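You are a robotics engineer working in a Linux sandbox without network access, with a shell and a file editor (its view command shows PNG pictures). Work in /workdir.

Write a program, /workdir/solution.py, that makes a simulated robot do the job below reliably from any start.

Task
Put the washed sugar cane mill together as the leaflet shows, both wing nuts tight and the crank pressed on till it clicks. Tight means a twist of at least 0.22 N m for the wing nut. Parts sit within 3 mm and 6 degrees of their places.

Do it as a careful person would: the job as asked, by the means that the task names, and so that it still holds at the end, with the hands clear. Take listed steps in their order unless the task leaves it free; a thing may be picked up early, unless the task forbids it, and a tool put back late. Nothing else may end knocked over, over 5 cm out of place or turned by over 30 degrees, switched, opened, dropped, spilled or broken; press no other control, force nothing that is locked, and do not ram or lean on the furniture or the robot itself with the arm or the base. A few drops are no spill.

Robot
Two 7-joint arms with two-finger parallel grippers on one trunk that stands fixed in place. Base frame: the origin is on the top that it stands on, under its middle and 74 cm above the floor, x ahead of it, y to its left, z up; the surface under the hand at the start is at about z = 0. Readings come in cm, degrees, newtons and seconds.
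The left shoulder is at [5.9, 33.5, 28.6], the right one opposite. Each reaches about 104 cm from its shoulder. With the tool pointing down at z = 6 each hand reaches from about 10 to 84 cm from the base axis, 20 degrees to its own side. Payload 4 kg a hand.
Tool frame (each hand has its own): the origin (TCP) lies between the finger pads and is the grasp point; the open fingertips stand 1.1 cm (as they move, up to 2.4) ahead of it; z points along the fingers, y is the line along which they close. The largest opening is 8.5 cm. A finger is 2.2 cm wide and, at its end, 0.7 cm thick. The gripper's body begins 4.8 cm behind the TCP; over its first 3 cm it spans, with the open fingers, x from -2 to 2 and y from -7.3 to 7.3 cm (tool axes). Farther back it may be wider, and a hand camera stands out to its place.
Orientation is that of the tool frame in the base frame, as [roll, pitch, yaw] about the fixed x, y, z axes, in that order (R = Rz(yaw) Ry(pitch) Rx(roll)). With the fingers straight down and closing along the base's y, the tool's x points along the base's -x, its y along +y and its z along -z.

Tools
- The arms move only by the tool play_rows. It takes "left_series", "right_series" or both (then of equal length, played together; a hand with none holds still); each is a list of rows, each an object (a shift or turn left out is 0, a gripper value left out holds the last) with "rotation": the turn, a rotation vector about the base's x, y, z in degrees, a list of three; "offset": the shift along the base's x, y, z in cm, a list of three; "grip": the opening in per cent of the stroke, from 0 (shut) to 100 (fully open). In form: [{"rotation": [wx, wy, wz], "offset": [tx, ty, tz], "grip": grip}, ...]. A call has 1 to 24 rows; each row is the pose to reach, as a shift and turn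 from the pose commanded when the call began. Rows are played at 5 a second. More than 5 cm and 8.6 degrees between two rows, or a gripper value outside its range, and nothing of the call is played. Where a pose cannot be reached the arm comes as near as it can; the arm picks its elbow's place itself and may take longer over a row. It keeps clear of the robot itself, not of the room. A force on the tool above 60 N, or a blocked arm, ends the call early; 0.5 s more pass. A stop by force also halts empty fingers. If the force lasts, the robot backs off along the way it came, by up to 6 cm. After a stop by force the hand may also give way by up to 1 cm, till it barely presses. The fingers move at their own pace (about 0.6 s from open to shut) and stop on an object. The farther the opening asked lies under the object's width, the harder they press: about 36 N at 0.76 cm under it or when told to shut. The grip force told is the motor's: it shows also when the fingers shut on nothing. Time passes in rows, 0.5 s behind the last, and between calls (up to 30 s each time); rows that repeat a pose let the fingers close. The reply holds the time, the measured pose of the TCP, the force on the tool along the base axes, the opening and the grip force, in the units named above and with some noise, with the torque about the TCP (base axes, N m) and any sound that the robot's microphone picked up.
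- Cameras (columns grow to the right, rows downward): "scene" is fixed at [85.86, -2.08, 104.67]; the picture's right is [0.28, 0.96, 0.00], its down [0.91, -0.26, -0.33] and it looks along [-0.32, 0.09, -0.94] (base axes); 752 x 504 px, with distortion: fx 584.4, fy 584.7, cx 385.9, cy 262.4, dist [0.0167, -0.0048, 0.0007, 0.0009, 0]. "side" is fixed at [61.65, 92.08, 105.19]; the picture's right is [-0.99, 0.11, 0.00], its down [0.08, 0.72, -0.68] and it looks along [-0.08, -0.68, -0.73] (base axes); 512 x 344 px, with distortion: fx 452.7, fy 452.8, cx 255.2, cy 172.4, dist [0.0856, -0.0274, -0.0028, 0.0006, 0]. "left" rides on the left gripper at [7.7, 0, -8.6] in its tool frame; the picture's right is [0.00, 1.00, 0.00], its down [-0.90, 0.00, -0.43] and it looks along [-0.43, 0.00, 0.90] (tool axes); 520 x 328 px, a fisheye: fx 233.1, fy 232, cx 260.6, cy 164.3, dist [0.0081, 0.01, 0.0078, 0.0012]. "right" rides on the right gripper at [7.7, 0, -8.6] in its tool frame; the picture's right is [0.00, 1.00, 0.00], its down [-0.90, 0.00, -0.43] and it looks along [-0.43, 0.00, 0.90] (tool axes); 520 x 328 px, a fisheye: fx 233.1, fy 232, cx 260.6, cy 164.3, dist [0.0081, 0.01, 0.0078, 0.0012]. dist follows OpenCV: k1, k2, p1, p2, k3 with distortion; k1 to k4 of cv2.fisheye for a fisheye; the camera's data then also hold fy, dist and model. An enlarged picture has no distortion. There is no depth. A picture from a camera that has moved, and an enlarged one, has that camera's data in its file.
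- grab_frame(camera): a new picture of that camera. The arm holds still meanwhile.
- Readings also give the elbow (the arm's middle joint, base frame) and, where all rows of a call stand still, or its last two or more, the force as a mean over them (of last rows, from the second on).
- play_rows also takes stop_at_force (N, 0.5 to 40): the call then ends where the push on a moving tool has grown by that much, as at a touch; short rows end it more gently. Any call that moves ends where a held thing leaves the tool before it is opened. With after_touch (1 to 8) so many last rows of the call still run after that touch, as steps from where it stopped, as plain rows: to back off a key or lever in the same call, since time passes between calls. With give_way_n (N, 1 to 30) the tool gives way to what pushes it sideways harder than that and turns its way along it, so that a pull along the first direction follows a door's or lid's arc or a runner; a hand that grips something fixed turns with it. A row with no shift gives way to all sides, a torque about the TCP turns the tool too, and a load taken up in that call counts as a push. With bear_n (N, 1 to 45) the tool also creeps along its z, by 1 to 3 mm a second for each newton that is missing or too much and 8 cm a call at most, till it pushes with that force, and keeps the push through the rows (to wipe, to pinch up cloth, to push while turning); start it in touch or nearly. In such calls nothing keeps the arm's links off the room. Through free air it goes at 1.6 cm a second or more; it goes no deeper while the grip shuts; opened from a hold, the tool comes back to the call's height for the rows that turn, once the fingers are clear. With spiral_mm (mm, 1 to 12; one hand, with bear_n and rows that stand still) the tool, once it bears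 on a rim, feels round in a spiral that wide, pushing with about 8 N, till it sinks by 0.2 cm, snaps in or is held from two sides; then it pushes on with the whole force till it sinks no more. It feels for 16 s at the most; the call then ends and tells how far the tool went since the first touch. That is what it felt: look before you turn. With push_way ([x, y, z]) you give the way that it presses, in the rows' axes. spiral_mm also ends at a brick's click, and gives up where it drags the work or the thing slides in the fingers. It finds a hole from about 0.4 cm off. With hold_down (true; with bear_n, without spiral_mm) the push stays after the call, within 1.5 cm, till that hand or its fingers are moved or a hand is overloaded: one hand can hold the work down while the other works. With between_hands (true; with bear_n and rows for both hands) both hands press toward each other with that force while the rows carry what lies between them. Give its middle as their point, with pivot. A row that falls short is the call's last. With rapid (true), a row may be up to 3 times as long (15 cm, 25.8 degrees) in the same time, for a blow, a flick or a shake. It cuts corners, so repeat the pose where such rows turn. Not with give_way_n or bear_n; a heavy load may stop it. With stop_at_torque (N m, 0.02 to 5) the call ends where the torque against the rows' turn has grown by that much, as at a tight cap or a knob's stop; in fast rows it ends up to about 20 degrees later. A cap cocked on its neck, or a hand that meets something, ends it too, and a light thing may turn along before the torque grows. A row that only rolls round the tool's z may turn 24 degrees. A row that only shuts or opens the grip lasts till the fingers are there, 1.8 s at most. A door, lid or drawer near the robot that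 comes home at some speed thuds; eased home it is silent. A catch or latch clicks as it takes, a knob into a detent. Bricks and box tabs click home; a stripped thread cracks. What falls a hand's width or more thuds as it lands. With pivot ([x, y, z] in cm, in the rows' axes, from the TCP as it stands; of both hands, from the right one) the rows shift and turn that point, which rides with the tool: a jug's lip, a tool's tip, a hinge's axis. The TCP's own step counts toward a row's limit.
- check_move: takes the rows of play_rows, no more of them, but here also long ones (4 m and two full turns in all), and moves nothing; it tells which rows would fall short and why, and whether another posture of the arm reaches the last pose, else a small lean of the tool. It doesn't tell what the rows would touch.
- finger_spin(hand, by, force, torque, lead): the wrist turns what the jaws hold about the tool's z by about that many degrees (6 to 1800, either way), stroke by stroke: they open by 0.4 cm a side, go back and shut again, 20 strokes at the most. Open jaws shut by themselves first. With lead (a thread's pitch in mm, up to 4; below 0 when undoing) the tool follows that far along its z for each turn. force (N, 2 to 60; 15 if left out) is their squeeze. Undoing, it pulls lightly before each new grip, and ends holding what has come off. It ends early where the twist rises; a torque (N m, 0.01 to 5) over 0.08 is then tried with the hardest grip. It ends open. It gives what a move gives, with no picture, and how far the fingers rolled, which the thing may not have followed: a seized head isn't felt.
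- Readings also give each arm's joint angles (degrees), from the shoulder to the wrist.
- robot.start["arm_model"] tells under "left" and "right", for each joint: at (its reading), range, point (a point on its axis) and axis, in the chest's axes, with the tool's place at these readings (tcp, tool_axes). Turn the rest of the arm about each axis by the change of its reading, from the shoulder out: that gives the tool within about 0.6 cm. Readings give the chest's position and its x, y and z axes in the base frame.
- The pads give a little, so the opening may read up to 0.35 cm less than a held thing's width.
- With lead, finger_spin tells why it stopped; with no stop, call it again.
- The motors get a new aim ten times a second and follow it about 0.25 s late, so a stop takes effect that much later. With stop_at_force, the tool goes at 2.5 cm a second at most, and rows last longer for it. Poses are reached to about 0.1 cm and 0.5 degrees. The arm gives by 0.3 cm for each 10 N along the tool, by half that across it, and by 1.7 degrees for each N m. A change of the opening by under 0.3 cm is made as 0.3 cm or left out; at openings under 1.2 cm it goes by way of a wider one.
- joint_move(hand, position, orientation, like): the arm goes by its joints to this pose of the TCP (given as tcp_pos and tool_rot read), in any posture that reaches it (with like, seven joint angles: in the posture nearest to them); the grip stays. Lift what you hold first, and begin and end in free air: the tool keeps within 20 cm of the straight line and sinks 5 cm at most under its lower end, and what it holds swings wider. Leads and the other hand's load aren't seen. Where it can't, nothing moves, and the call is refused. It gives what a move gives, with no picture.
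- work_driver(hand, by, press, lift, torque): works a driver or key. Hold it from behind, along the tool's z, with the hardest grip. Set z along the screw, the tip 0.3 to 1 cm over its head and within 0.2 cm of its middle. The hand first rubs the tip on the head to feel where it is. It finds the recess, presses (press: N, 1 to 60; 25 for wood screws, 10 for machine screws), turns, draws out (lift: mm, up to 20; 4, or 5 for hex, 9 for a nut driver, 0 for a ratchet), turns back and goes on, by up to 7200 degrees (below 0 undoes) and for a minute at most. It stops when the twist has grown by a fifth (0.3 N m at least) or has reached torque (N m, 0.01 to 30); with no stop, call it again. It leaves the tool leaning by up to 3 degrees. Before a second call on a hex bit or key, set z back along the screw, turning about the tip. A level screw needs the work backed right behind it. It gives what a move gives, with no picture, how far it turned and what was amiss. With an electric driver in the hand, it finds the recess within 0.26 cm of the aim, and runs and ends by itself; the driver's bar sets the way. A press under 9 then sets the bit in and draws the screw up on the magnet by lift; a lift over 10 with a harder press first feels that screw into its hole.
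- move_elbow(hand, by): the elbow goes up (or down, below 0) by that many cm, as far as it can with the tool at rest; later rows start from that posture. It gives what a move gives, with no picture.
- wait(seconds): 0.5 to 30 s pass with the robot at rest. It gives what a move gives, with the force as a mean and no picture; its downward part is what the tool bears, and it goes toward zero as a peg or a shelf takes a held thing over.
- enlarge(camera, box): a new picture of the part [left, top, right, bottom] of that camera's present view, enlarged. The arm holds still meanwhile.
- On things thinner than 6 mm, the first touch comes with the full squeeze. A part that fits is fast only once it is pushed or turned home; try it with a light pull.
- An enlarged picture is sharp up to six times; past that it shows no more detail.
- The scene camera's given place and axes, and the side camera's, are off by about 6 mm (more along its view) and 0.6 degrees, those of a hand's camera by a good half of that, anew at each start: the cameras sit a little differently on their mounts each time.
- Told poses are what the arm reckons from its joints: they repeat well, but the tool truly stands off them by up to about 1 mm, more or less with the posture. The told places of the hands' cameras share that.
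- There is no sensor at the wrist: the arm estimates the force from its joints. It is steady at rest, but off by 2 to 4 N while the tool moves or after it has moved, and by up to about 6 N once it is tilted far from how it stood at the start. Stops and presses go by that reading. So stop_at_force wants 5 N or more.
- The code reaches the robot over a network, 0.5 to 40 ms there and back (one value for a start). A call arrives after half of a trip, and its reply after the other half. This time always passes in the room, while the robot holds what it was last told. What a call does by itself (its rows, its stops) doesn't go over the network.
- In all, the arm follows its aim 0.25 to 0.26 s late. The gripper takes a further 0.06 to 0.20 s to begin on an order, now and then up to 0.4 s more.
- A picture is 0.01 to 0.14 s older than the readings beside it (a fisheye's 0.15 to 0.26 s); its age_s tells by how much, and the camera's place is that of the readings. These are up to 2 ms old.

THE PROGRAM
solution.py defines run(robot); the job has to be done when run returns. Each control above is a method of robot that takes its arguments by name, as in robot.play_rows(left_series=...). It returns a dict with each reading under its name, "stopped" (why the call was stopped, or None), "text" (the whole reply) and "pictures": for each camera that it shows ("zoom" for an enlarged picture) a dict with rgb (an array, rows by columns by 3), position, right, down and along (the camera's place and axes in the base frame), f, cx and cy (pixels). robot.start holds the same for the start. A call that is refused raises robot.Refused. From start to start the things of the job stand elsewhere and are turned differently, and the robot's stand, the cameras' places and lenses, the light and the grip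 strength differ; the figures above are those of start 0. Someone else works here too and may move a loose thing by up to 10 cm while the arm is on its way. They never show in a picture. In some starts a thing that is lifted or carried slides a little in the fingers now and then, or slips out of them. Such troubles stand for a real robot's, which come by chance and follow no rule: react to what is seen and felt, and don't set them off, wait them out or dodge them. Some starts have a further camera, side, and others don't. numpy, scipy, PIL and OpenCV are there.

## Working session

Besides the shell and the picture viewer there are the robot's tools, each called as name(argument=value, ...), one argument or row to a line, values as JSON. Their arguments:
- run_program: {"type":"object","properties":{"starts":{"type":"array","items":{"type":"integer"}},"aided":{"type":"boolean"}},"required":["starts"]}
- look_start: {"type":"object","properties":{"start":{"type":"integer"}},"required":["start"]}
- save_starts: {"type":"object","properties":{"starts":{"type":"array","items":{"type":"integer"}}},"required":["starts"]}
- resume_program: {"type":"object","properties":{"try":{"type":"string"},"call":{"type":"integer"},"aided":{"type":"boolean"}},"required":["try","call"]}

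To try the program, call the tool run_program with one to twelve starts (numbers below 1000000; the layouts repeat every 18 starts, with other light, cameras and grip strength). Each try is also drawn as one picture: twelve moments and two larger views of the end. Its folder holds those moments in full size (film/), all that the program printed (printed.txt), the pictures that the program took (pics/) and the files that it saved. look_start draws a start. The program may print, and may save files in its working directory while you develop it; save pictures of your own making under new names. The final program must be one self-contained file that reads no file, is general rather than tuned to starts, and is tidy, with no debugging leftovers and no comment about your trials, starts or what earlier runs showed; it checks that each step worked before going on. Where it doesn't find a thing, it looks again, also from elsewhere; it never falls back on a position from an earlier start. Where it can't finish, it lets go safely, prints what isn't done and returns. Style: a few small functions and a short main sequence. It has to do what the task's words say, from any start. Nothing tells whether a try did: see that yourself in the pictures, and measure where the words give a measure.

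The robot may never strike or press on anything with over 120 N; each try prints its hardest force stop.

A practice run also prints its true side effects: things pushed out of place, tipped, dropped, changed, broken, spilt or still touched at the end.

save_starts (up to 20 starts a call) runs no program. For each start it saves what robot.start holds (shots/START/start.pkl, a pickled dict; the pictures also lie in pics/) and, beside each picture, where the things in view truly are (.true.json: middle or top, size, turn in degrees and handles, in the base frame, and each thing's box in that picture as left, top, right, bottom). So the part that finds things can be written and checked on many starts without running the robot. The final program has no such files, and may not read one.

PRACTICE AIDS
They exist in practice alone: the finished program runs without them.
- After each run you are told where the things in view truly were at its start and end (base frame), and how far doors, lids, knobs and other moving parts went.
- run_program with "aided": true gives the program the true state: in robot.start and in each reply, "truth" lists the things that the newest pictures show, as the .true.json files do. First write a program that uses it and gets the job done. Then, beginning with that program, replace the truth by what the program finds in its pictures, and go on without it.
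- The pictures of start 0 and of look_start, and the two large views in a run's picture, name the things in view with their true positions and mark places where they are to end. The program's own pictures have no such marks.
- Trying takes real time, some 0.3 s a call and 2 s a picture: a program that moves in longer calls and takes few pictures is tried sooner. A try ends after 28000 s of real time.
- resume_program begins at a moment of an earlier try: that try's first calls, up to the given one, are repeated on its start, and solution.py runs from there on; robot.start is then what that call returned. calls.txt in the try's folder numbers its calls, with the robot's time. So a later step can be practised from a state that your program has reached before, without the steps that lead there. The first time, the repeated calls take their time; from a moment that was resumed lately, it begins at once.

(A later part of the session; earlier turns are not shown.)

```bash
cd /workdir && cat src/d_arm.py src/e_bench.py
```

```text
# ---------------------------------------------------------------- one arm and its camera

LOWEST = np.array([-150, -35, 22, -150, 14, -163])
HIGHEST = np.array([150, 100, 140, 150, 112, 163])
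EMPTY = 0.12


class Trouble(Exception):
    """Something didn't go as it should."""


class Arm:
    """An arm with its elbow up. A posture is its six angles other than the upper arm's twist."""

    def __init__(self, robot, side, readings):
        self.robot, self.side, self.readings = robot, side, readings
        self.outward = 1 if side == 'left' else -1
        model = robot.start['arm_model'][side]
        joints = np.array([*model['point'], model['tcp']]) + robot.start['chest position']
        links = np.diff(joints[1::2], axis=0)
        self.shoulder = np.r_[joints[0, :2], joints[1, 2]]
        self.lengths = np.linalg.norm(links, axis=1)
        twists = np.sign((np.array(model['axis'])[::2] * [Z, *links]).sum(1))
        self.signs = np.array([twists[0], 1, 1, twists[2], 1, twists[3]])
        self.lens = {**robot.start['pictures'][side]}
        self.camera = inv(self.pose) @ axes(self.lens['position'], self.lens['down'], self.lens['along'])
        self.mount = np.eye(4)
        self.held = self.in_hand = self.taken_from = None
        self.heard = ''

    def reading(self, name):
        return np.array(self.readings[f'{self.side}_{name}'], float)

    @property
    def pose(self):
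        pose = shift(*self.reading('tcp_pos'))
        pose[:3, :3] = Rotation.from_euler('xyz', self.reading('tool_rot'), degrees=True).as_matrix()
        return pose

    @property
    def width(self):
        return float(self.reading('gripper_width'))

    def posture(self, pose):
        """The posture that puts the tool at this pose."""
        upper, fore, hand = self.lengths
        reach = pose[:3, 3] - hand * pose[:3, 2] - self.shoulder
        bend = np.arccos(np.clip((reach @ reach - upper ** 2 - fore ** 2) / (2 * upper * fore), -1, 1))
        lift = np.arctan2(np.hypot(*reach[:2]), reach[2]) - np.arctan2(fore * np.sin(bend), upper + fore * np.cos(bend))
        swing = np.arctan2(reach[1], reach[0])
        wrist = Rotation.from_euler('ZY', [swing, lift + bend]).as_matrix().T @ pose[:3, :3]
        return np.degrees([swing, lift, bend, np.arctan2(wrist[1, 2], wrist[0, 2]),
                           np.arccos(np.clip(wrist[2, 2], -1, 1)), np.arctan2(-wrist[2, 1], wrist[2, 0])])

    def links(self, posture):
        """The poses of the upper arm, the forearm and the tool."""
        swing, lift, bend, twist, tilt, roll = posture
        upper = shift(*self.shoulder) @ turn(Z * swing) @ turn(Y * lift)
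        fore = upper @ shift(z=self.lengths[0]) @ turn(Y * bend)
        wrist = fore @ shift(z=self.lengths[1]) @ turn(Z * twist) @ turn(Y * tilt) @ turn(Z * (roll + 180))
        return upper, fore, wrist @ shift(z=self.lengths[2])

    def body(self, pose, width):
        """The two limbs, the hand and what it holds, as a list of (shape, pose)."""
        upper, fore, _ = self.links(self.posture(pose))
        held = [(self.held.shape, pose @ self.in_hand)] if self.held else []
        return [(LIMB, upper), (LIMB, fore @ shift(z=-8)), *gripper(pose, width), *held]

    def sweep(self, start, goal, step, angle):
        """The tool's poses, at most step and angle apart, while the joints go evenly from start to goal."""
        first, last, count = self.posture(start), self.posture(goal), 1
        while True:
            poses = [self.links(posture)[2] for posture in np.linspace(first, last, count + 1)]
            excess = (np.array([gap(a, b) for a, b in zip(poses, poses[1:])]) / (step, angle)).max()
            if excess <= 1:
                return poses[1:]
            count = int(count * excess) + 1

    def slack(self, pose):
        """By how many degrees the joints stay inside their ranges at this pose."""
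        posture = self.posture(pose)
        return min((posture - LOWEST).min(), (HIGHEST - posture).min())

    def call(self, control, **arguments):
        """Uses a control of the robot, and notices if the held thing is gone."""
        reply = getattr(self.robot, control)(**arguments)
        self.readings.update(reply)
        self.heard += str(reply.get('heard') or '')
        if self.held and self.width < EMPTY:
            lost, self.held = self.held, None
            if lost.seat is None:
                lost.pose = shift(z=-lowest(lost.shape, self.pose @ self.in_hand)) @ self.pose @ self.in_hand
            raise Trouble(f'the {lost.kind.name} has left the fingers')
        return reply

    def play(self, poses, width=None, **options):
        """Takes the tool through the poses, one a row. Returns why it was stopped, or None."""
        grip = {} if width is None else {'grip': float(np.clip(width / 0.085, 0, 100))}
        while len(poses):
            start, rows = self.pose, []
            for pose in poses[:24]:
                rotation = rotvec_of(pose @ inv(start))
                if rows and np.linalg.norm(rotation) > 165:
                    break
                rows.append({'offset': (pose - start)[:3, 3].tolist(), 'rotation': rotation.tolist(), **grip})
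            stopped = self.call('play_rows', **{f'{self.side}_series': rows}, **options)['stopped']
            if stopped:
                return stopped
            poses = poses[len(rows):]
        return None

    def slide(self, goal, step=3.0, **options):
        """Takes the tool straight to the goal."""
        return self.play(between(self.pose, goal, step, 6.0), **options)

    def set_width(self, width):
        self.play([self.pose], width)

    def raise_elbow(self):
        """Puts the elbow back up if it has wandered aside."""
        if np.linalg.norm(self.reading('elbow') - self.links(self.posture(self.pose))[1][:3, 3]) > 7:
            self.call('move_elbow', hand=self.side, by=40)

    def look(self, points=None):
        """An enlarged picture, from the hand's camera, of the place that the points span, or of all it sees."""
        self.call('wait', seconds=0.5)
        lens, size = self.lens, np.array(self.lens['rgb'].shape[1::-1])
        matrix = np.array([[lens['f'], 0, lens['cx']], [0, lens['fy'], lens['cy']], [0, 0, 1]])
        local = CUBE * 9 if points is None else apply(inv(self.pose @ self.camera), points)
        slopes = np.clip(local[:, :2] / np.maximum(local[:, 2:], 0.5), (-1.2, -0.8), (1.2, 0.8))
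        pixels = cv2.fisheye.distortPoints(slopes[None], matrix, np.array(lens['dist']))[0].clip(0, size)
        half = np.clip(np.ptp(pixels, axis=0).max() / 2 + 5, size[0] / 12, size[1] / 2 - 2)
        middle = np.clip((pixels.min(0) + pixels.max(0)) / 2, half, size - half)
        zoom = self.robot.enlarge(camera=self.side, box=[*map(float, middle - half), *map(float, middle + half)])
        told = dict(zip(('right', 'down', 'along', 'position'), (self.pose @ self.camera)[:3].T))
        return Picture({**zoom['pictures']['zoom'], **told}, self.mount, gripper(self.pose, self.width)[:1])

    def swing_to(self, goal):
        """Goes to the goal by the joints, with the elbow straight up."""
        like = np.insert(self.posture(goal) * self.signs, 2, 0.0)
        angles = Rotation.from_matrix(goal[:3, :3]).as_euler('xyz', degrees=True)
        self.call('joint_move', hand=self.side, position=goal[:3, 3].tolist(), orientation=angles.tolist(),
                  like=like.tolist())
# ---------------------------------------------------------------- what stands where, and getting about

DOWN = axes((0, 0, 0), -Y, -Z)
CUBE = box(SIDES, SIDES, SIDES)
NOWHERE = shift(z=-1000)


class Thing:
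    """A thing on the table, or, once it has a seat, a part that sits in the frame."""

    def __init__(self, kind, pose):
        self.kind, self.shape, self.pose, self.seat = kind, kind.shape, pose, None

    @property
    def middle(self):
        return self.kind.middle(self.pose)

    @property
    def corners(self):
        return apply(self.pose, self.shape.corners)


class Bench:
    """The robot's arms and what it knows of the table."""

    def __init__(self, robot):
        self.robot, self.things, self.frame, self.table = robot, [], None, None
        readings = dict(robot.start)
        self.left, self.right = self.arms = [Arm(robot, side, readings) for side in ('left', 'right')]
        self.scene_mount = np.eye(4)
        self.fixtures = [(MAST, np.eye(4))] + [(COLUMN, shift(*arm.shoulder[:2])) for arm in self.arms]

    def all_of(self, *kinds):
        return [thing for thing in self.things if thing.kind in kinds]

    def placed(self, *but):
        """The things that no hand holds, as a list of (shape, pose)."""
        but = (*but, *(arm.held for arm in self.arms))
        return [(thing.shape, thing.pose) for thing in self.things if thing not in but]

    def set_frame(self, pose):
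        self.frame.pose = pose
        for thing in self.things:
            thing.pose = thing.pose if thing.seat is None else pose @ thing.seat

    def other(self, arm):
        return self.right if arm is self.left else self.left

    def nearest_first(self, point):
        return sorted(self.arms, key=lambda arm: np.linalg.norm(point - arm.shoulder))

    def from_edge(self, point):
        """How far inside the table's outline a point lies."""
        return cv2.pointPolygonTest(self.table, (float(point[0]), float(point[1])), True)

    def level(self, point):
        """The height of the table or board under a point."""
        return max([0.0] + [BOARD_TOP for board in self.all_of(*BOARDS)
                            if board.shape.distance(apply(inv(board.pose), [[*point[:2], BOARD_TOP / 2]]))[0] < 0])

    def room(self, arm, pose, width, enough, *but):
        """How far the arm at this pose keeps from everything, but no more than enough."""
        body, other = arm.body(pose, width), self.other(arm)
        spare = clearance(body, other.body(other.pose, other.width), enough + 3) - 3
        return min(spare, clearance(body[1:], self.fixtures, enough),
                   clearance(body, self.placed(*but), enough), *(lowest(*piece) for piece in body))


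def raised(pose, height):
    return shift(z=max(0.0, height - pose[2, 3])) @ pose


def waypoints(arm, start, goal):
    """Poses that a way from start to goal may pass: some over both ends and some strewn over the table."""
    poses = [shift(z=rise) @ end for end in (start, goal) for rise in (4, 10, 18, 28)]
    poses += [arm.links(arm.posture(shift(z=4) @ end) - np.eye(6)[1] * back + np.eye(6)[4] * back * keep)[2]
              for end in (start, goal) for back in (10, 22, 35) for keep in (0, 1)]
    poses += [arm.links(posture)[2] for posture in np.random.default_rng(0).uniform(LOWEST, HIGHEST, (1500, 6))]
    return [pose for pose in poses if arm.slack(pose) > 1 and pose[2, 2] < 0.05 and 12 < pose[0, 3] and pose[2, 3] < 55
            and abs(pose[1, 3]) < 68]


def route(bench, arm, start, goal):
    """The corners of a short, free way from start to goal; None if there is none."""
    poses = [start, goal, *waypoints(arm, start, goal)]
    postures = np.array([arm.posture(pose) for pose in poses]) * [1, 1, 0.7, 0.5, 0.5, 0.2]
    lengths = np.linalg.norm(postures[:, None] - postures, axis=2) + 3
    rooms = [min(bench.room(arm, end, arm.width, 1.5) - 0.4, 0.8) for end in (start, goal)]

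    @functools.lru_cache(None)
    def free(a, b):
        for pose in arm.sweep(poses[a], poses[b], 2, 8):
            margin = min(2.5, *(room + 0.12 * gap(pose, end)[0] for room, end in zip(rooms, (start, goal))))
            if bench.room(arm, pose, arm.width, max(margin, 0) + 0.1) < margin:
                return False
        return True

    for _ in range(400):
        previous, path = dijkstra(lengths, indices=1, return_predecessors=True)[1], [0]
        while path[-1] > 1 or len(path) == 1:
            path.append(previous[path[-1]])
        if path[-1] < 0:
            return None
        blocked = next((pair for pair in zip(path, path[1:]) if not free(*pair)), None)
        if blocked is None:
            return [poses[k] for k in path]
        lengths[blocked] = lengths[blocked[::-1]] = np.inf
    return None


def travel(bench, arm, goal):
    """Takes the hand through free air to the goal."""
    corners = route(bench, arm, arm.pose, goal)
    if corners is None:
        raise Trouble(f'the {arm.side} arm has no free way')
    step, angle = (3.5, 7.0) if arm.held else (6.0, 18.0)
    poses = [pose for a, b in zip(corners, corners[1:]) for pose in (*arm.sweep(a, b, step, angle), b)]
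    for part in (*(poses[k:k + 20] for k in range(0, len(poses), 20)), [goal]):
        arm.raise_elbow()
        if arm.play(part, rapid=not arm.held) or gap(arm.pose, part[-1])[0] > 1.5:
            raise Trouble(f'the {arm.side} arm was stopped on its way')


def go(bench, arm, goal):
    """Like travel, after the other arm has made way."""
    park(bench, bench.other(arm))
    travel(bench, arm, goal)


def parking(arm):
    return shift(22, arm.outward * 62, 38) @ turn(Z * arm.outward * 60) @ DOWN


def park(bench, arm):
    if gap(arm.pose, parking(arm))[0] > 2:
        travel(bench, arm, parking(arm))


# ---------------------------------------------------------------- finding the things

def scene_picture(bench):
    """A sharp picture of the whole table."""
    height, width = bench.robot.start['pictures']['scene']['rgb'].shape[:2]
    boxes = [[max(0, i * width / 3 - 4), max(0, j * height / 3 - 3),
              min(width, (i + 1) * width / 3 + 4), min(height, (j + 1) * height / 3 + 3)]
             for i in range(3) for j in range(3)]
    tiles = [bench.robot.enlarge(camera='scene', box=part)['pictures']['zoom'] for part in boxes]
    return Picture(mosaic(tiles), bench.scene_mount, bench.fixtures)


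def sightings(bench, picture, kind, spots, cell, *but):
    """(merit, share of edges confirmed, pose) of what looks like this kind near the spots, the best first."""
    others = [(thing.shape, thing.pose) for thing in bench.things
              if thing not in but and (thing.kind not in BOARDS or kind in BOARDS)]
    hidden = cv2.dilate(picture.covered(others + picture.screens), np.ones((9, 9))) > 0
    ground = picture.on_level(np.indices(hidden.shape)[::-1, ::8, ::8].transpose(1, 2, 0), 0.0)
    beyond = np.array([[bench.from_edge(point) < 0.5 for point in row] for row in ground], np.uint8)
    hidden |= cv2.resize(beyond, hidden.shape[::-1], interpolation=cv2.INTER_NEAREST) > 0
    clues, found = Clues(picture, kind, np.mean(spots, 0), cell, hidden), []
    for pose, top in clues.search(spots):
        middle, eye = kind.middle(pose), picture.pose[:3, 3]
        rise = bench.level(middle) * (kind in PARTS)
        pose = shift(*(eye - middle) * rise / (eye - middle)[2]) @ pose
        pose, share = at_rest([picture], kind, pose, others, 0.2 + kind.shape.radius / 8)
        found.append((2 * share + clues.likeness(pose, top)[clues.half, clues.half], share, pose))
    return sorted(found, key=lambda sighting: -sighting[0])


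def table_spots(bench, step, around=(45, 0), reach=75):
    """Points on the table, step apart, within reach of a place."""
    offsets = np.arange(-(reach // step), reach // step + 1) * step
    spots = [np.array([around[0] + x, around[1] + y, 0.0]) for x in offsets for y in offsets]
    return [spot for spot in spots if bench.from_edge(spot) > -step / 2]


def add_best(bench, picture, kind):
    """Notes the thing of this kind that the picture shows best. Returns the merit of that sighting."""
    merit, _, pose = (*sightings(bench, picture, kind, table_spots(bench, 16), 10), (0, 0, NOWHERE))[0]
    bench.things.append(Thing(kind, pose))
    return merit


def add_leaflet(bench, pictures):
    """Notes the leaflet: a light card that faces the frame, with the green table before and beside it."""
    card = apply(CARD, [(x, y, 0) for x in np.linspace(-20, 20, 11) for y in (1, 4, 9, 15, 22, 28)])
    around = np.vstack([[(x, -11, 0) for x in np.linspace(-20, 20, 11)],
                        apply(CARD, [(22.5 * side, y, 0) for side in SIDES for y in (1, 3, 5, 8, 11, 14)])])
    points, weights = np.vstack([card, around]), np.r_[np.ones(len(card)), np.full(len(around), -2.0)]
    spots, best = np.array(table_spots(bench, 1.5, bench.frame.middle / 4, 40)), (-np.inf, None)
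    votes = [np.pad((p.colours['light'] - p.colours['green']) * (1 - p.covered(p.screens)), 1) for p in pictures]
    for rotation in (turn(Z * yaw) for yaw in range(0, 360, 3)):
        facing = spots[unit(spots - bench.frame.middle) @ rotation[:3, 1] > 0.3]
        scores = np.zeros(len(facing))
        for picture, vote in zip(pictures, votes):
            pixels = np.clip(picture.project(facing[:, None] + apply(rotation, points)) + 1, 0, picture.size + 1).astype(int)
            scores += vote[pixels[..., 1], pixels[..., 0]] @ weights
        if len(facing) and scores.max() > best[0]:
            best = scores.max(), shift(*facing[scores.argmax()]) @ rotation
    bench.things.append(Thing(LEAFLET, refine(pictures[-1:], LEAFLET.shape, best[1], [1, 1, 0.01, 0.01, 0.01, 3], [], 2.5)[0]))


def viewpoints(bench, arm, target, distance, leans, roll):
    """Free poses of the hand from which its camera looks at the target; those with an early lean and the
    wrist near that roll come first."""
    poses = []
    for (rank, lean), yaw in itertools.product(enumerate(leans), range(0, 360, 15)):
        tool = turn(Z * yaw) @ DOWN @ turn(Y * lean)
        pose = shift(*target - apply(tool @ arm.camera, [0, -0.15 * distance, distance])) @ tool
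        if arm.slack(pose) > 6:
            poses.append((35 * rank + abs(arm.posture(pose)[5] - roll), pose))
    return (pose for _, pose in sorted(poses, key=lambda pair: pair[0])
            if clearance(arm.body(pose, 8.5), bench.placed(), 3) >= 3
            and clearance(gripper(pose, 8.5), bench.fixtures, 3) >= 3)


def calibrate(bench, arm):
    """Looks at the frame from several sides to learn how the hand's camera truly sits, and where the frame is."""
    frame, pictures = bench.frame, []
    for roll, leans in ((-110, (25, 5)), (-50, (-25, -10, 5)), (50, (-25, -10, 5)), (110, (25, 5))):
        go(bench, arm, next(viewpoints(bench, arm, frame.middle, 27, leans, roll)))
        pictures.append(arm.look(frame.corners))
    rough = refine(pictures, frame.shape, flat(frame.pose), [2, 2, 0.01, 0.01, 0.01, 4], [], 2.5)[0]
    numbers = 0.0
    for scale in (0.3, 0.6, 1.0):
        small = [picture.shrunk(scale) for picture in pictures]
        numbers, shares = fit(lambda n: [(p, p.told @ nudge(n[6:]), frame.shape, moved(frame.shape, rough, n[:6]), [])
                                         for p in small],
                              [1, 1, 0.01, 0.01, 0.01, 2, 0.4, 0.4, 0.6, 0.4, 0.4, 0.4], (5, 4, 3, 2), numbers)
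    if min(shares) < 0.25:
        raise Trouble('the frame is not where it seemed to be')
    arm.mount = nudge(numbers[6:])
    bench.set_frame(moved(frame.shape, rough, numbers[:6]))


def survey(bench):
    """Gets the cameras to agree and notes everything on the table. Returns the parts that it isn't sure of."""
    for arm in bench.arms:
        arm.slide(raised(arm.pose, 40), 4.5)
        arm.swing_to(parking(arm))
    picture = scene_picture(bench)
    bench.table, bench.things = table_outline(picture), []
    if add_best(bench, picture, FRAME) < 1:
        raise Trouble('the frame is not to be seen')
    bench.frame = bench.things[0]
    go(bench, bench.right, shift(*bench.frame.pose[:2, 3] - (5, 8), 36) @ DOWN @ turn(Y * -6))
    add_leaflet(bench, [picture, bench.right.look()])
    told = bench.frame.middle
    for arm in (bench.right, bench.left):
        calibrate(bench, arm)
    picture.mount = bench.scene_mount = inv(picture.told) @ shift(*(bench.frame.middle - told) * [1, 1, 0]) @ picture.pose
    for kind in BOARDS:
        add_best(bench, picture, kind)
        bench.things[-1].pose = kind.nearest(bench.things[-1].pose, bench.frame.pose)
    return [bench.things[-1] for kind in PARTS if add_best(bench, picture, kind) < 1.9]
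```

```bash
cd /workdir && cat src/f_plans.py
```

```text
# ---------------------------------------------------------------- ways to hold and to carry the parts

STAND_OFF = 4.5
Carry = collections.namedtuple('Carry', 'cost grip start end')


class Grip:
    """The tool's pose in a part's own axes, the part's width there, and whether it can be fitted so."""

    def __init__(self, pose, width, final, cost, play=0.35):
        self.pose, self.width, self.final, self.cost, self.play = pose, width, final, cost, play
        self.opening = min(8.4, width + 1.5)


def grips(point, closing, approach, width, bite, leans=(0,), final=False, cost=0):
    """Grips whose fingertips reach by bite past a point. They lean about the line of closing, best by the first lean."""
    return [Grip(axes(point, side * closing, apply(turn(closing * lean), approach)) @ shift(z=bite - fingertip(width)),
                 width, final, cost + abs(lean - leans[0])) for lean in leans for side in SIDES]


LEANS = (0, 12, -12, 25, -25)
GRIPS = {
    PAN: grips((0, -7.45, 2.2), Y, -Z, 0.3, 1.15, (0,), True) + grips((0, -7.45, 2.2), Y, -Z, 0.3, 0.9, LEANS, True, 10)
    + grips((0, 7.45, 2.2), Y, -Z, 0.3, 1.2, LEANS) + grips((0, -7.45, 2.2), Y, -Z, 0.3, 1.2, LEANS)
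    + grips((4.05, 0, 2.2), X, -Z, 0.3, 1.2, LEANS) + grips((-4.05, 0, 2.2), X, -Z, 0.3, 1.2, LEANS),
    SIEVE: grips((0, 0, 4.2), Y, -Z, 0.3, 1.4, LEANS, True) + grips((0, 0, 3.4), X, -Y, 7.4, 0.13, (0,), True, 20),
    LOWER: grips((0, 0, 0), Y, -Z, 3.9, 0.9, LEANS, True),
    DRIVE: grips((0.3, 0, 0), Y, -Z, 3.95, 0.9, LEANS, True),
    BLOCK: grips((0, 0, 1.6), X, -Z, 1.8, 1.0, (0,), True) + grips((0, 0, 1.6), X, -Z, 1.8, 1.5, LEANS)
    + grips((0, 0, 0), Y, -X, 2.38, 0.0, (-45, -30, -60)) + grips((0, 0, 0), X, -Y, 1.8, 0.0, (45, 30, 60)),
    PLATE: grips((0, 0, 0.4), Y, -Z, 5.6, 0.8, LEANS, True),
    NUT: grips((0, 0, 2.2), Y, -Z, 0.35, 0.8, (0,), True) + grips((0, -0.76, 1.5), X, -Y, 3.55, 0, (0,), True),
    CRANK: grips((1.1, 0, 0), Y, -X, 2.6, 0.5, (-40, -25, -55, -10, -65), True)
    + grips((4.8, 0, -7.5), Z, Y, 2.6, 0.5, (45, 30, 60, 0, -30)) + grips((4.8, 0, -7.5), Z, -Y, 2.6, 0.5, (-45, -30, -60, 0, 30)),
}


def pinches(thing):
    """Rough grips, good only for moving the thing to a better place."""
    pose, found = thing.kind.level(thing.pose), []
    along = axes(thing.middle, pose[:3, np.abs(pose[2, :3]).argmin()], -Z)
    for yaw, lean, lift in itertools.product(range(0, 360, 15), (0, 30, -30), (0.05, 0.45, 0.9)):
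        tool = along @ turn(Z * yaw) @ turn(Y * lean)
        tool = shift(z=thing.corners[:, 2].min() + lift + 1.1 * abs(tool[2, 0]) - tool[2, 3]) @ tool
        points = apply(inv(tool) @ thing.pose, thing.shape.skin)
        span = points[(np.abs(points[:, 0]) < 1.1) & (points[:, 2] < 0), 1]
        if len(span) and 0.2 < np.ptp(span) < 7.5:
            tool = tool @ shift(0, (span.min() + span.max()) / 2, -fingertip(np.ptp(span)))
            found.append(Grip(inv(pose) @ tool, np.ptp(span), False, 30 * np.ptp(span) + 100 * lift + abs(lean), 2.0))
    return found


def awkwardness(bench, arm, thing, pose, grip):
    """What it costs the arm to hold the thing at this pose with this grip; inf if it can't."""
    tool = pose @ grip.pose
    back, lean = tool @ shift(z=-STAND_OFF), tilt_of(tool[:3, 2], -Z)
    if lean > 91 or min(arm.slack(tool), arm.slack(back), arm.slack(shift(z=5) @ tool)) < 3:
        return np.inf
    boards = bench.all_of(*BOARDS)
    floors, others = [(board.shape, board.pose) for board in boards], bench.placed(thing, *boards)
    hands = [gripper(tool, grip.width), gripper(tool, grip.opening), gripper(back, grip.opening)]
    if any(min(lowest(*piece) for piece in hand) < -0.2 or clearance(hand, floors, 0.0) < -0.2 for hand in hands[:2]):
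        return np.inf
    room = min(clearance(hand + arm.body(tool, 0)[:2], others + bench.fixtures[:1], 1.5) for hand in hands)
    posture = arm.posture(tool)
    strain = max(0, 25 - arm.slack(tool)) + 0.05 * abs(posture[5]) + 0.1 * abs(posture[3])
    return np.inf if room < 0.1 else grip.cost + 0.5 * lean + strain + 15 / room


def ways(bench, arm, thing, among, *poses):
    """For each of these grips that is possible at one of the poses, its least cost and the pose that gives it."""
    variants = [variant for pose in poses for variant in thing.kind.variants(pose)]
    costs = {grip: min(((awkwardness(bench, arm, thing, variant, grip), variant) for variant in variants),
                       key=lambda pair: pair[0]) for grip in among}
    return {grip: pair for grip, pair in costs.items() if pair[0] < np.inf}


def best_carry(first, second, more=0.0):
    """The cheapest carry with a grip that two sets of ways share; more is added to its cost."""
    return min((Carry(first[grip][0] + second[grip][0] + more, grip, first[grip][1], second[grip][1])
                for grip in first if grip in second), key=lambda carry: carry.cost, default=Carry(np.inf, None, None, None))


def free_spots(bench, thing, giver, taker):
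    """Bare places on the table or on a board that one arm reaches and where the other works easily, the best first."""
    heights = np.full((400, 400), -1.0, np.float32)
    solids = [np.c_[bench.table, np.zeros(len(bench.table))]]
    solids += [apply(pose, solid) for shape, pose in bench.placed(thing) + bench.fixtures for solid in shape.solids]
    for solid in sorted(solids, key=lambda corners: corners[:, 2].max()):
        cv2.fillConvexPoly(heights, cv2.convexHull((solid[:, 1::-1] * 2 + 200).round().astype(np.int32)), solid[:, 2].max())
    room = sum(cv2.distanceTransform(np.uint8(np.abs(heights - level) < 0.1), cv2.DIST_L2, 5) for level in (0, BOARD_TOP)) / 2
    places = np.dstack([*(np.indices(heights.shape) - 200) / 2, heights])
    reach = {hand: np.linalg.norm((places - hand.shoulder)[..., :2], axis=2) for hand in bench.arms}
    merits = (6 * np.minimum(room - thing.shape.radius, 6) - np.abs(reach[taker] - 48) - np.maximum(reach[giver] - 64, 0)
              - 0.3 * np.linalg.norm(places - thing.middle, axis=2))
    merits[(room < thing.shape.radius + 1) | (places[..., 0] < 15) | (np.minimum(*reach.values()) < 27)
           | (reach[taker] > 70) | (reach[giver] > 80)] = -np.inf
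    spots = []
    while len(spots) < 4 and merits.max() > -np.inf:
        spots.append(places.reshape(-1, 3)[merits.argmax()])
        merits[np.linalg.norm(places - spots[-1], axis=2) < 10] = -np.inf
    return spots


def plan(bench, thing, goals):
    """(arm, carry, whether it ends at a goal) for the first of the fewest carries that lead to a goal."""
    kind = thing.kind
    arms = bench.nearest_first(thing.middle)
    takes = {arm: ways(bench, arm, thing, GRIPS[kind], thing.pose) for arm in arms}
    fits = {arm: ways(bench, arm, thing, [grip for grip in GRIPS[kind] if grip.final], *goals) for arm in arms}
    for arm in arms:
        if best_carry(takes[arm], fits[arm]).grip:
            return arm, best_carry(takes[arm], fits[arm]), True

    @functools.lru_cache(None)
    def stopovers(fitter, spot):
        """The thing's poses at a spot, and what it costs to get to the goal from each in one carry, in two and at all."""
        poses = [shift(*spot) @ turn(Z * yaw) @ rest for rest in kind.rests for yaw in range(0, 360, 30)]
        stops = [ways(bench, fitter, thing, GRIPS[kind], pose) for pose in poses]
        one = [best_carry(stop, fits[fitter]).cost for stop in stops]
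        two = [min(best_carry(stop, other, more).cost for other, more in zip(stops, one)) for stop in stops]
        return poses, one, two, [0] * len(poses)

    for further, arm, fitter in itertools.product((1, 2, 3), arms, [arm for arm in arms if fits[arm]]):
        if further == 2:
            rough = ways(bench, arm, thing, pinches(thing), thing.pose)
            takes[arm].update(sorted(rough.items(), key=lambda item: item[1][0])[:8])
        for spot in free_spots(bench, thing, arm, fitter) if takes[arm] else ():
            stops = stopovers(fitter, tuple(spot))
            carries = [best_carry(takes[arm], ways(bench, arm, thing, takes[arm], pose), more)
                       for pose, more in zip(stops[0], stops[further]) if more < np.inf]
            if any(carry.grip for carry in carries):
                return arm, min(carries, key=lambda carry: carry.cost), False
    raise Trouble(f'no hand has a grip for the {kind.name}')
```

```bash
cd /workdir && cat src/g_handling.py
```

```text
# ---------------------------------------------------------------- looking at a part, taking it and setting it down

SLIDES = [0.5, 0.03, 0.5, 0.2, 8, 0.2]


def around(points, margin):
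    return (points[:, None] + margin * CUBE).reshape(-1, 3)


def view(bench, target, distance):
    """Brings a hand's camera over the target. Returns that arm."""
    for arm in bench.nearest_first(target):
        roll = np.clip(arm.posture(arm.pose)[5], -60, 60)
        for pose in viewpoints(bench, arm, target, distance, (25, 10, -5, 40, -20, 55), roll):
            arm.set_width(8.5)
            go(bench, arm, pose)
            return arm
    raise Trouble('no hand can look there')


def inspect(bench, thing, spot):
    """Looks closely for the thing at a spot on the table. Returns the picture if it is there."""
    size, middle = thing.shape.radius, np.r_[spot[:2], bench.level(spot) + 1.5]
    picture = view(bench, middle, 19 + 0.8 * size).look(middle + (size + 2) * CUBE * [1, 1, 0])
    seen = sightings(bench, picture, thing.kind, [middle * [1, 1, 0]], 3, thing)
    if seen and seen[0][0] > 1.6:
        thing.pose = seen[0][2]
        return picture
    return None


def guesses(bench, thing):
    """Spots where the thing may be: where it was, then what wide views show near there, from afar and all over."""
    def shown(picture, spots, cell):
        return [thing.kind.middle(pose) for merit, _, pose in sightings(bench, picture, thing.kind, spots, cell, thing)[:1]
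                if merit > 1.0]

    def near(spot):
        try:
            return shown(view(bench, spot * [1, 1, 0], 30).look(), table_spots(bench, 7, spot, 14), 4.5)
        except Trouble:
            return []

    if thing.pose is not NOWHERE:
        yield thing.middle
        yield from near(thing.middle)
    for arm in bench.arms:
        park(bench, arm)
    yield from shown(scene_picture(bench), table_spots(bench, 16), 10)
    for spot in (*(board.middle for board in bench.all_of(*BOARDS)), *table_spots(bench, 26, reach=55)):
        yield from near(spot)


def locate(bench, thing):
    """Finds a loose thing exactly. Returns a close picture of it."""
    for spot in guesses(bench, thing):
        picture = inspect(bench, thing, spot)
        if picture:
            return picture
    thing.pose = NOWHERE
    raise Trouble(f'the {thing.kind.name} is not to be seen')


def grasp(bench, arm, thing, pose, grip, *pictures):
    """Shuts the fingers on the thing, which has about this pose; the pictures show it from elsewhere.

    Returns by how much the thing is rolled from the pose that the grip is made for.
    """
    arm.set_width(grip.opening)
    go(bench, arm, pose @ grip.pose @ shift(z=-STAND_OFF))
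    pictures = [*pictures, arm.look(around(thing.corners, 0.7))]
    thing.pose, share = at_rest(pictures, thing.kind, thing.pose, bench.placed(thing), 0.6)
    if share < 0.25:
        raise Trouble(f'the {thing.kind.name} has moved')
    tool = thing.kind.nearest(thing.pose, pose) @ grip.pose
    tool = shift(z=max(0, bench.level(tool[:3, 3]) - 0.05 - lowest(*gripper(tool, grip.width)[0]))) @ tool
    arm.slide(tool @ shift(z=-STAND_OFF))
    arm.slide(tool, stop_at_force=7)
    if gap(arm.pose, tool)[0] > 0.35:
        arm.slide(tool @ shift(z=-STAND_OFF))
        raise Trouble(f'something is in the way of the hand at the {thing.kind.name}')
    arm.set_width(0)
    if arm.width < EMPTY or abs(arm.width + 0.1 - grip.width) > grip.play:
        arm.set_width(grip.opening)
        arm.slide(tool @ shift(z=-STAND_OFF))
        raise Trouble(f'the {thing.kind.name} is not between the fingers')
    rolled = inv(thing.kind.level(thing.pose)) @ thing.pose
    arm.held, arm.in_hand = thing, inv(grip.pose) @ rolled
    thing.pose = arm.taken_from = arm.pose @ arm.in_hand
    return rolled


def take(bench, arm, thing, carry, picture):
    """Picks the thing up. Returns the pose that it will have at the end of the carry."""
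    rolled = grasp(bench, arm, thing, carry.start, carry.grip, picture)
    if carry.grip.final:
        see_held(bench, arm, arm.look(around(thing.corners, 0.5)), 0.1)
    arm.slide(shift(z=3) @ arm.pose, 1.0)
    return carry.end @ rolled


def see_held(bench, arm, picture, play=0.02):
    """Corrects where the held thing sits between the pads: by about play cm, and by more only if the picture leaves
    no doubt that it has slid or turned."""
    thing, tool = arm.held, arm.pose
    pads = axes(apply(tool, (0, 0, fingertip(arm.width) - 0.7)), tool[:3, 1], Z - tool[:3, 1] * tool[2, 1])
    roll = np.r_[0, 0, 0, 6 * np.abs((inv(pads) @ thing.pose)[:3, 2])] * (thing.kind is NUT and arm.width > 1)

    def slid(angle, spread, doubt):
        start = moved(thing.shape, tool @ arm.in_hand, np.r_[0, 0, 0, Y * angle], pads)
        return refine([picture], thing.shape, start, roll + spread, bench.placed(), doubt, pads)

    near, far = slid(0, [play, 0.03, 0.02, 0.2, 0.2, 0.2], 0.6), slid(0, SLIDES, 1.2)
    if max(near[1], far[1]) < 0.45:
        far = max([far, *(slid(angle, SLIDES, 1.2) for angle in range(-75, 76, 10))], key=lambda result: result[1])
    thing.pose, share = far if far[1] > near[1] + 0.1 else near
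    arm.in_hand = inv(tool) @ thing.pose
    if share < 0.25:
        raise Trouble(f'the {thing.kind.name} sits askew in the fingers')


def bring(arm, pose):
    """The pose of the tool that puts the held thing at this pose."""
    return pose @ inv(arm.in_hand)


def let_go(bench, arm):
    """Opens the fingers, if they hold anything, and draws them back."""
    if arm.held:
        arm.held.pose, arm.held = arm.pose @ arm.in_hand, None
        bench.set_frame(bench.frame.pose)
        arm.set_width(arm.width + 1.5)
        arm.slide(arm.pose @ shift(z=-STAND_OFF), 1.5)


def set_down(bench, arm, pose):
    """Stands the held thing on the table."""
    go(bench, arm, bring(arm, shift(z=2.0) @ pose))
    if not arm.slide(bring(arm, shift(z=0.4) @ pose), 0.4, stop_at_force=6):
        arm.slide(bring(arm, shift(z=-0.1) @ pose), 0.1, stop_at_force=6)
    let_go(bench, arm)


def put_aside(bench, arm):
    """Stands the held thing where it came from or, if it no longer sits in the fingers so, on a bare place."""
    thing, kind = arm.held, arm.held.kind
    rolled = inv(kind.level(arm.taken_from)) @ arm.taken_from
    grip = Grip(rolled @ inv(arm.in_hand), arm.width, False, 0)
    poses = [kind.level(arm.taken_from)]
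    if awkwardness(bench, arm, thing, poses[0], grip) == np.inf:
        poses += [shift(*spot) @ turn(Z * yaw) @ rest
                  for spot in free_spots(bench, thing, arm, arm) for rest in kind.rests for yaw in range(0, 360, 30)]
    set_down(bench, arm, min(poses, key=lambda pose: awkwardness(bench, arm, thing, pose, grip)) @ rolled)
```

```bash
cd /workdir && cat src/h_steps.py src/i_main.py; cat build.py; cat m_all.py; cat lg.sh
```

```text
# ---------------------------------------------------------------- fitting the parts

# The places of the parts in the frame's axes, in the leaflet's order; a nut's is where its thread begins.
SEATS = {PAN: [shift(0, PAN_Y, 1.4)], SIEVE: [shift(0, PAN_Y - 3.5, 1.8)], LOWER: [shift(0, AXIS_Y, 6.35)],
         BLOCK: [shift(side * POST_X, AXIS_Y, 8.45) for side in SIDES], DRIVE: [shift(0, AXIS_Y, 10.55)],
         PLATE: [shift(0, AXIS_Y, 13.0)], NUT: [shift(*stud, 14.4) for stud in STUDS],
         CRANK: [shift(7.4, AXIS_Y, 10.55)]}
# The heights over its seat at which a part is lined up anew; it is lowered to the last one.
HEIGHTS = {PAN: (12.5, 1.3, 0), SIEVE: (2.6, 0), LOWER: (8.0, 0), BLOCK: (6.6, 4.2), DRIVE: (3.8, 0), PLATE: (2.7, 0),
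           NUT: (1.3, 0), CRANK: (0,)}
OVER_MILL = 16.5
NUT_HOME = 13.8
TIGHT = 0.45


def see_frame(bench, arm, picture):
    """Corrects the frame's pose from a picture of the hand's camera."""
    frame = bench.frame
    screens = bench.placed(frame) + arm.body(arm.pose, arm.width)[4:]
    pose, share = refine([picture], frame.shape, flat(frame.pose), [0.2, 0.2, 0.05, 0.1, 0.1, 0.4], screens, 0.8)
    if share < 0.3:
        raise Trouble('the frame is not where it was')
    bench.set_frame(pose)


def come_over(bench, arm, place):
    """Carries the held part over a place in the frame's axes, high enough to clear the mill."""
    tool = bring(arm, bench.frame.pose @ place)
    rise = OVER_MILL - min(lowest(*piece) for piece in arm.body(tool, arm.width))
    while rise > 1 and arm.slack(shift(z=rise) @ tool) < 3:
        rise -= 1
    go(bench, arm, shift(z=max(rise, 1)) @ tool)


def line_up(bench, arm, place):
    """Brings the held part to a place in the frame's axes, by sight of both."""
    thing = arm.held
    for _ in range(3):
        thing.pose = arm.pose @ arm.in_hand
        corners = np.vstack([thing.corners, apply(bench.frame.pose @ shift(z=-2) @ place, thing.shape.corners)])
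        picture = arm.look(around(corners, 0.5 + 3 / thing.shape.radius))
        see_frame(bench, arm, picture)
        see_held(bench, arm, picture)
        goal = bring(arm, bench.frame.pose @ place)
        miss = gap(arm.pose, goal)
        if arm.slack(goal) < 0 or clearance(gripper(goal, arm.width), bench.placed(), 0.1) < 0:
            raise Trouble(f'the {thing.kind.name} has slid too far in the fingers')
        arm.slide(goal, 1.5)
        if miss[0] < 0.15 and miss[1] < 1.0:
            return


def ease_in(arm, goal, way, short):
    """Moves the held part along way to the tool's goal, feeling round for the opening if it stops too far short."""
    arm.slide(goal, 0.5, stop_at_force=7)
    if (goal - arm.pose)[:3, 3] @ way > short:
        arm.slide(shift(*way * -0.2) @ arm.pose)
        arm.play([arm.pose] * 3, bear_n=6, spiral_mm=4, push_way=way.tolist())
    if (goal - arm.pose)[:3, 3] @ way > short:
        raise Trouble(f'the {arm.held.kind.name} does not go in')


def lower_in(bench, arm, seat):
    """Lowers the held part into its seat."""
    heights = HEIGHTS[arm.held.kind]
    come_over(bench, arm, shift(z=heights[0]) @ seat)
    for here, there in zip(heights, heights[1:]):
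        line_up(bench, arm, shift(z=here) @ seat)
        ease_in(arm, bring(arm, bench.frame.pose @ shift(z=there - 0.1) @ seat), -Z, 0.5)


def hold_mill(bench, arm):
    """Steadies the mill by its top plate, as far from the other arm as it can."""
    plate = bench.all_of(PLATE)[0]
    cost, tool, grip = min(((awkwardness(bench, arm, plate, pose, grip)
                             - 20 * bench.room(arm, pose @ grip.pose, grip.opening, 4, *bench.things), pose @ grip.pose, grip)
                            for pose in PLATE.variants(plate.pose) for grip in GRIPS[PLATE]), key=lambda option: option[0])
    if cost == np.inf:
        raise Trouble('no hand can hold the mill')
    arm.set_width(grip.opening)
    travel(bench, arm, tool @ shift(z=-STAND_OFF))
    arm.slide(tool, stop_at_force=7)
    arm.set_width(0)
    arm.held, arm.in_hand = plate, inv(grip.pose)
    if abs(arm.width - grip.width) > grip.play:
        raise Trouble('the top plate is not between the fingers')


def bear(arm, way, force):
    """Pushes along way with that force. Returns how far the tool went."""
    start = arm.pose
    arm.play([start] * 10, bear_n=force, push_way=way.tolist())
    return (arm.pose - start)[:3, 3] @ way


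def press_on(bench, arm, seat):
    """Presses the held crank onto the shaft till it clicks, while the other hand holds the mill."""
    come_over(bench, arm, shift(x=3.2) @ seat)
    line_up(bench, arm, shift(x=3.2) @ seat)
    hold_mill(bench, bench.other(arm))
    line_up(bench, arm, shift(x=2.6) @ seat)
    inward, arm.heard = -bench.frame.pose[:3, 0], ''
    ease_in(arm, bring(arm, bench.frame.pose @ seat), inward, 0.8)
    for force in (30, 42):
        if 'snap' not in arm.heard:
            bear(arm, inward, force)
    bear(arm, inward, 1)
    if 'snap' not in arm.heard and bear(arm, -inward, 10) > 1.5:
        raise Trouble('the crank does not click on')


def twist(arm):
    """The torque with which the held thing resists a turn about the tool's z."""
    return -arm.reading('wrist_torque') @ arm.pose[:3, 2]


def is_tight(arm):
    """Turns the nut on by small steps from a slack start. Tells whether it resists with the torque wanted."""
    slack = twist(arm)
    for _ in range(5):
        arm.play([arm.pose @ turn(Z * 3)] * 3)
        if twist(arm) - slack > TIGHT:
            return True
    return False


def tighten(bench, nut):
    """Turns a nut down its stud, half a turn to a grip, till it is tight."""
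    grip = GRIPS[NUT][0]
    cost, arm, pose = min(((awkwardness(bench, arm, nut, pose, grip), arm, pose)
                           for arm in bench.arms for pose in NUT.variants(nut.pose)), key=lambda option: option[0])
    if cost == np.inf:
        raise Trouble('no hand can turn the wing nut')
    grasp(bench, arm, nut, pose, grip)
    place = nut.seat[:3, 3].copy()
    for _ in range(24):
        angles = np.linspace(0, min(180, 90 - arm.posture(arm.pose)[5]), 24)[1:]
        stopped = angles[0] > 0 and arm.play([arm.pose @ turn(Z * angle) for angle in angles], stop_at_torque=0.4)
        tight = stopped and is_tight(arm)
        place[2] = NUT_HOME if tight else max(place[2] - 0.04, NUT_HOME + 0.1)
        nut.seat = axes(place, (inv(bench.frame.pose) @ arm.pose @ arm.in_hand)[:3, 1], Z)
        if tight:
            return let_go(bench, arm)
        if arm.posture(arm.pose)[5] > 45:
            arm.set_width(4.6)
            arm.play([arm.pose @ turn(Z * -22.5 * k) for k in range(1, 9)], rapid=True)
            arm.raise_elbow()
            arm.slide(bring(arm, bench.frame.pose @ nut.seat @ turn(Z * 180)))
            arm.set_width(0)
    raise Trouble('the wing nut does not get tight')


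def check_seat(bench, arm, thing):
    """Looks whether a part that the hand has let go of sits in its place."""
    picture = arm.look(around(thing.corners, 1.0))
    screens = bench.placed(thing)
    near, far = (refine([picture], thing.shape, thing.pose, spread, screens, doubt)
                 for spread, doubt in (([0.1, 0.1, 0.03, 0.2, 0.2, 1], 0.4), ([0.3, 0.3, 0.6, 4, 4, 4], 1.2)))
    return near, far


def fit_part(bench, thing):
    """Carries a part to a free seat, by way of the table where it needs another grip."""
    kind, above = thing.kind, shift(z=HEIGHTS[thing.kind][-1])
    taken = [other.seat for other in bench.all_of(kind) if other.seat is not None]
    goals = [above @ seat @ turn(Z * yaw) for seat in SEATS[kind] for yaw in (range(0, 180, 10) if kind is NUT else [0])
             if all(gap(seat, other)[0] > 2 for other in taken)]
    for _ in range(5):
        picture = locate(bench, thing)
        arm, carry, final = plan(bench, thing, [bench.frame.pose @ goal for goal in goals])
        end = take(bench, arm, thing, carry, picture)
        if final:
            seat = inv(bench.frame.pose @ above) @ end
            (press_on if kind is CRANK else lower_in)(bench, arm, seat)
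            thing.seat = seat
            for hand in (arm, bench.other(arm)):
                let_go(bench, hand)
            return check_seat(bench, arm, thing)
        set_down(bench, arm, end)
    raise Trouble(f'the {kind.name} does not come to lie so that it can be fitted')
# ---------------------------------------------------------------- the job

def free_hands(bench):
    """Lets go of the mill, and puts loose parts that the hands hold aside."""
    for arm in bench.arms:
        arm.call('wait', seconds=0.5)
        if arm.held and arm.held.seat is None:
            arm.slide(shift(*3 * (bench.frame.pose[:3, 0] if bench.other(arm).held else Z)) @ arm.pose, 0.5)
    for arm in bench.arms:
        if arm.held and arm.held.seat is not None:
            let_go(bench, arm)
    for arm in bench.arms:
        if arm.held:
            put_aside(bench, arm)


def attempt(bench, tries, step, *arguments):
    """Does a step, setting things in order and trying again when it goes wrong."""
    for _ in range(tries):
        try:
            free_hands(bench)
            return step(bench, *arguments)
        except (Trouble, bench.robot.Refused) as trouble:
            print(f'{step.__name__}: {trouble}')
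    raise Trouble(f'{step.__name__} failed {tries} times')


def assemble(bench):
    for thing in attempt(bench, 2, survey):
        attempt(bench, 2, locate, thing)
    for kind in SEATS:
        for thing in bench.all_of(kind):
            attempt(bench, 6, fit_part, thing)
            if kind is NUT:
                attempt(bench, 3, tighten, thing)
    for arm in bench.arms:
        attempt(bench, 2, park, arm)


def run(robot):
    bench = Bench(robot)
    try:
        assemble(bench)
    except Trouble as trouble:
        print(trouble)
"""build.py final | build.py dev MAIN.py [checkpoint.pkl]"""
import glob,sys,base64,zlib
src='\n\n'.join(open(f).read().rstrip('\n')+'\n' for f in sorted(glob.glob('/workdir/src/[a-z]_*.py')))
if sys.argv[1]=='dev':
    src+=open('/workdir/dev_tail.py').read()+open('/workdir/dev_watch.py').read()
    src+='\nBLOB = %r\n'%(base64.b64encode(zlib.compress(open(sys.argv[3],'rb').read())) if len(sys.argv)>3 else None)
    src+=open(sys.argv[2]).read()
    src+='''
def run(robot):
    robot = DEV['robot'] = Proxy(robot)
    bench = restore(robot, BLOB) if BLOB else Bench(robot)
    DEV['bench'] = bench
    try: dev_main(bench)
    except Exception as e: traceback.print_exc(file=_LOG); print(repr(e)); 'last' in DEV and say(show_last('crash'))
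    checkpoint(bench, 'end'); say('cpu', time.process_time())
'''
open('/workdir/solution.py','w').write(src); compile(src,'solution.py','exec'); print(len(src.split('\n')),'lines')
def dev_main(bench):
    if not BLOB:
        for thing in attempt(bench, 2, survey):
            attempt(bench, 2, locate, thing)
    for kind in SEATS:
        for thing in bench.all_of(kind):
            if thing.seat is None: attempt(bench, 5, fit_part, thing)
            if kind is NUT and thing.seat[2, 3] > NUT_HOME + 0.01: attempt(bench, 2, tighten, thing)
    for arm in bench.arms:
        attempt(bench, 2, park, arm)
    say('ALL DONE')
#!/bin/bash
grep -v "final \[\|^ *[~^]*$" runs/$1*/log.txt | sed 's/, /,/g' | cut -c1-${2:-220}
```

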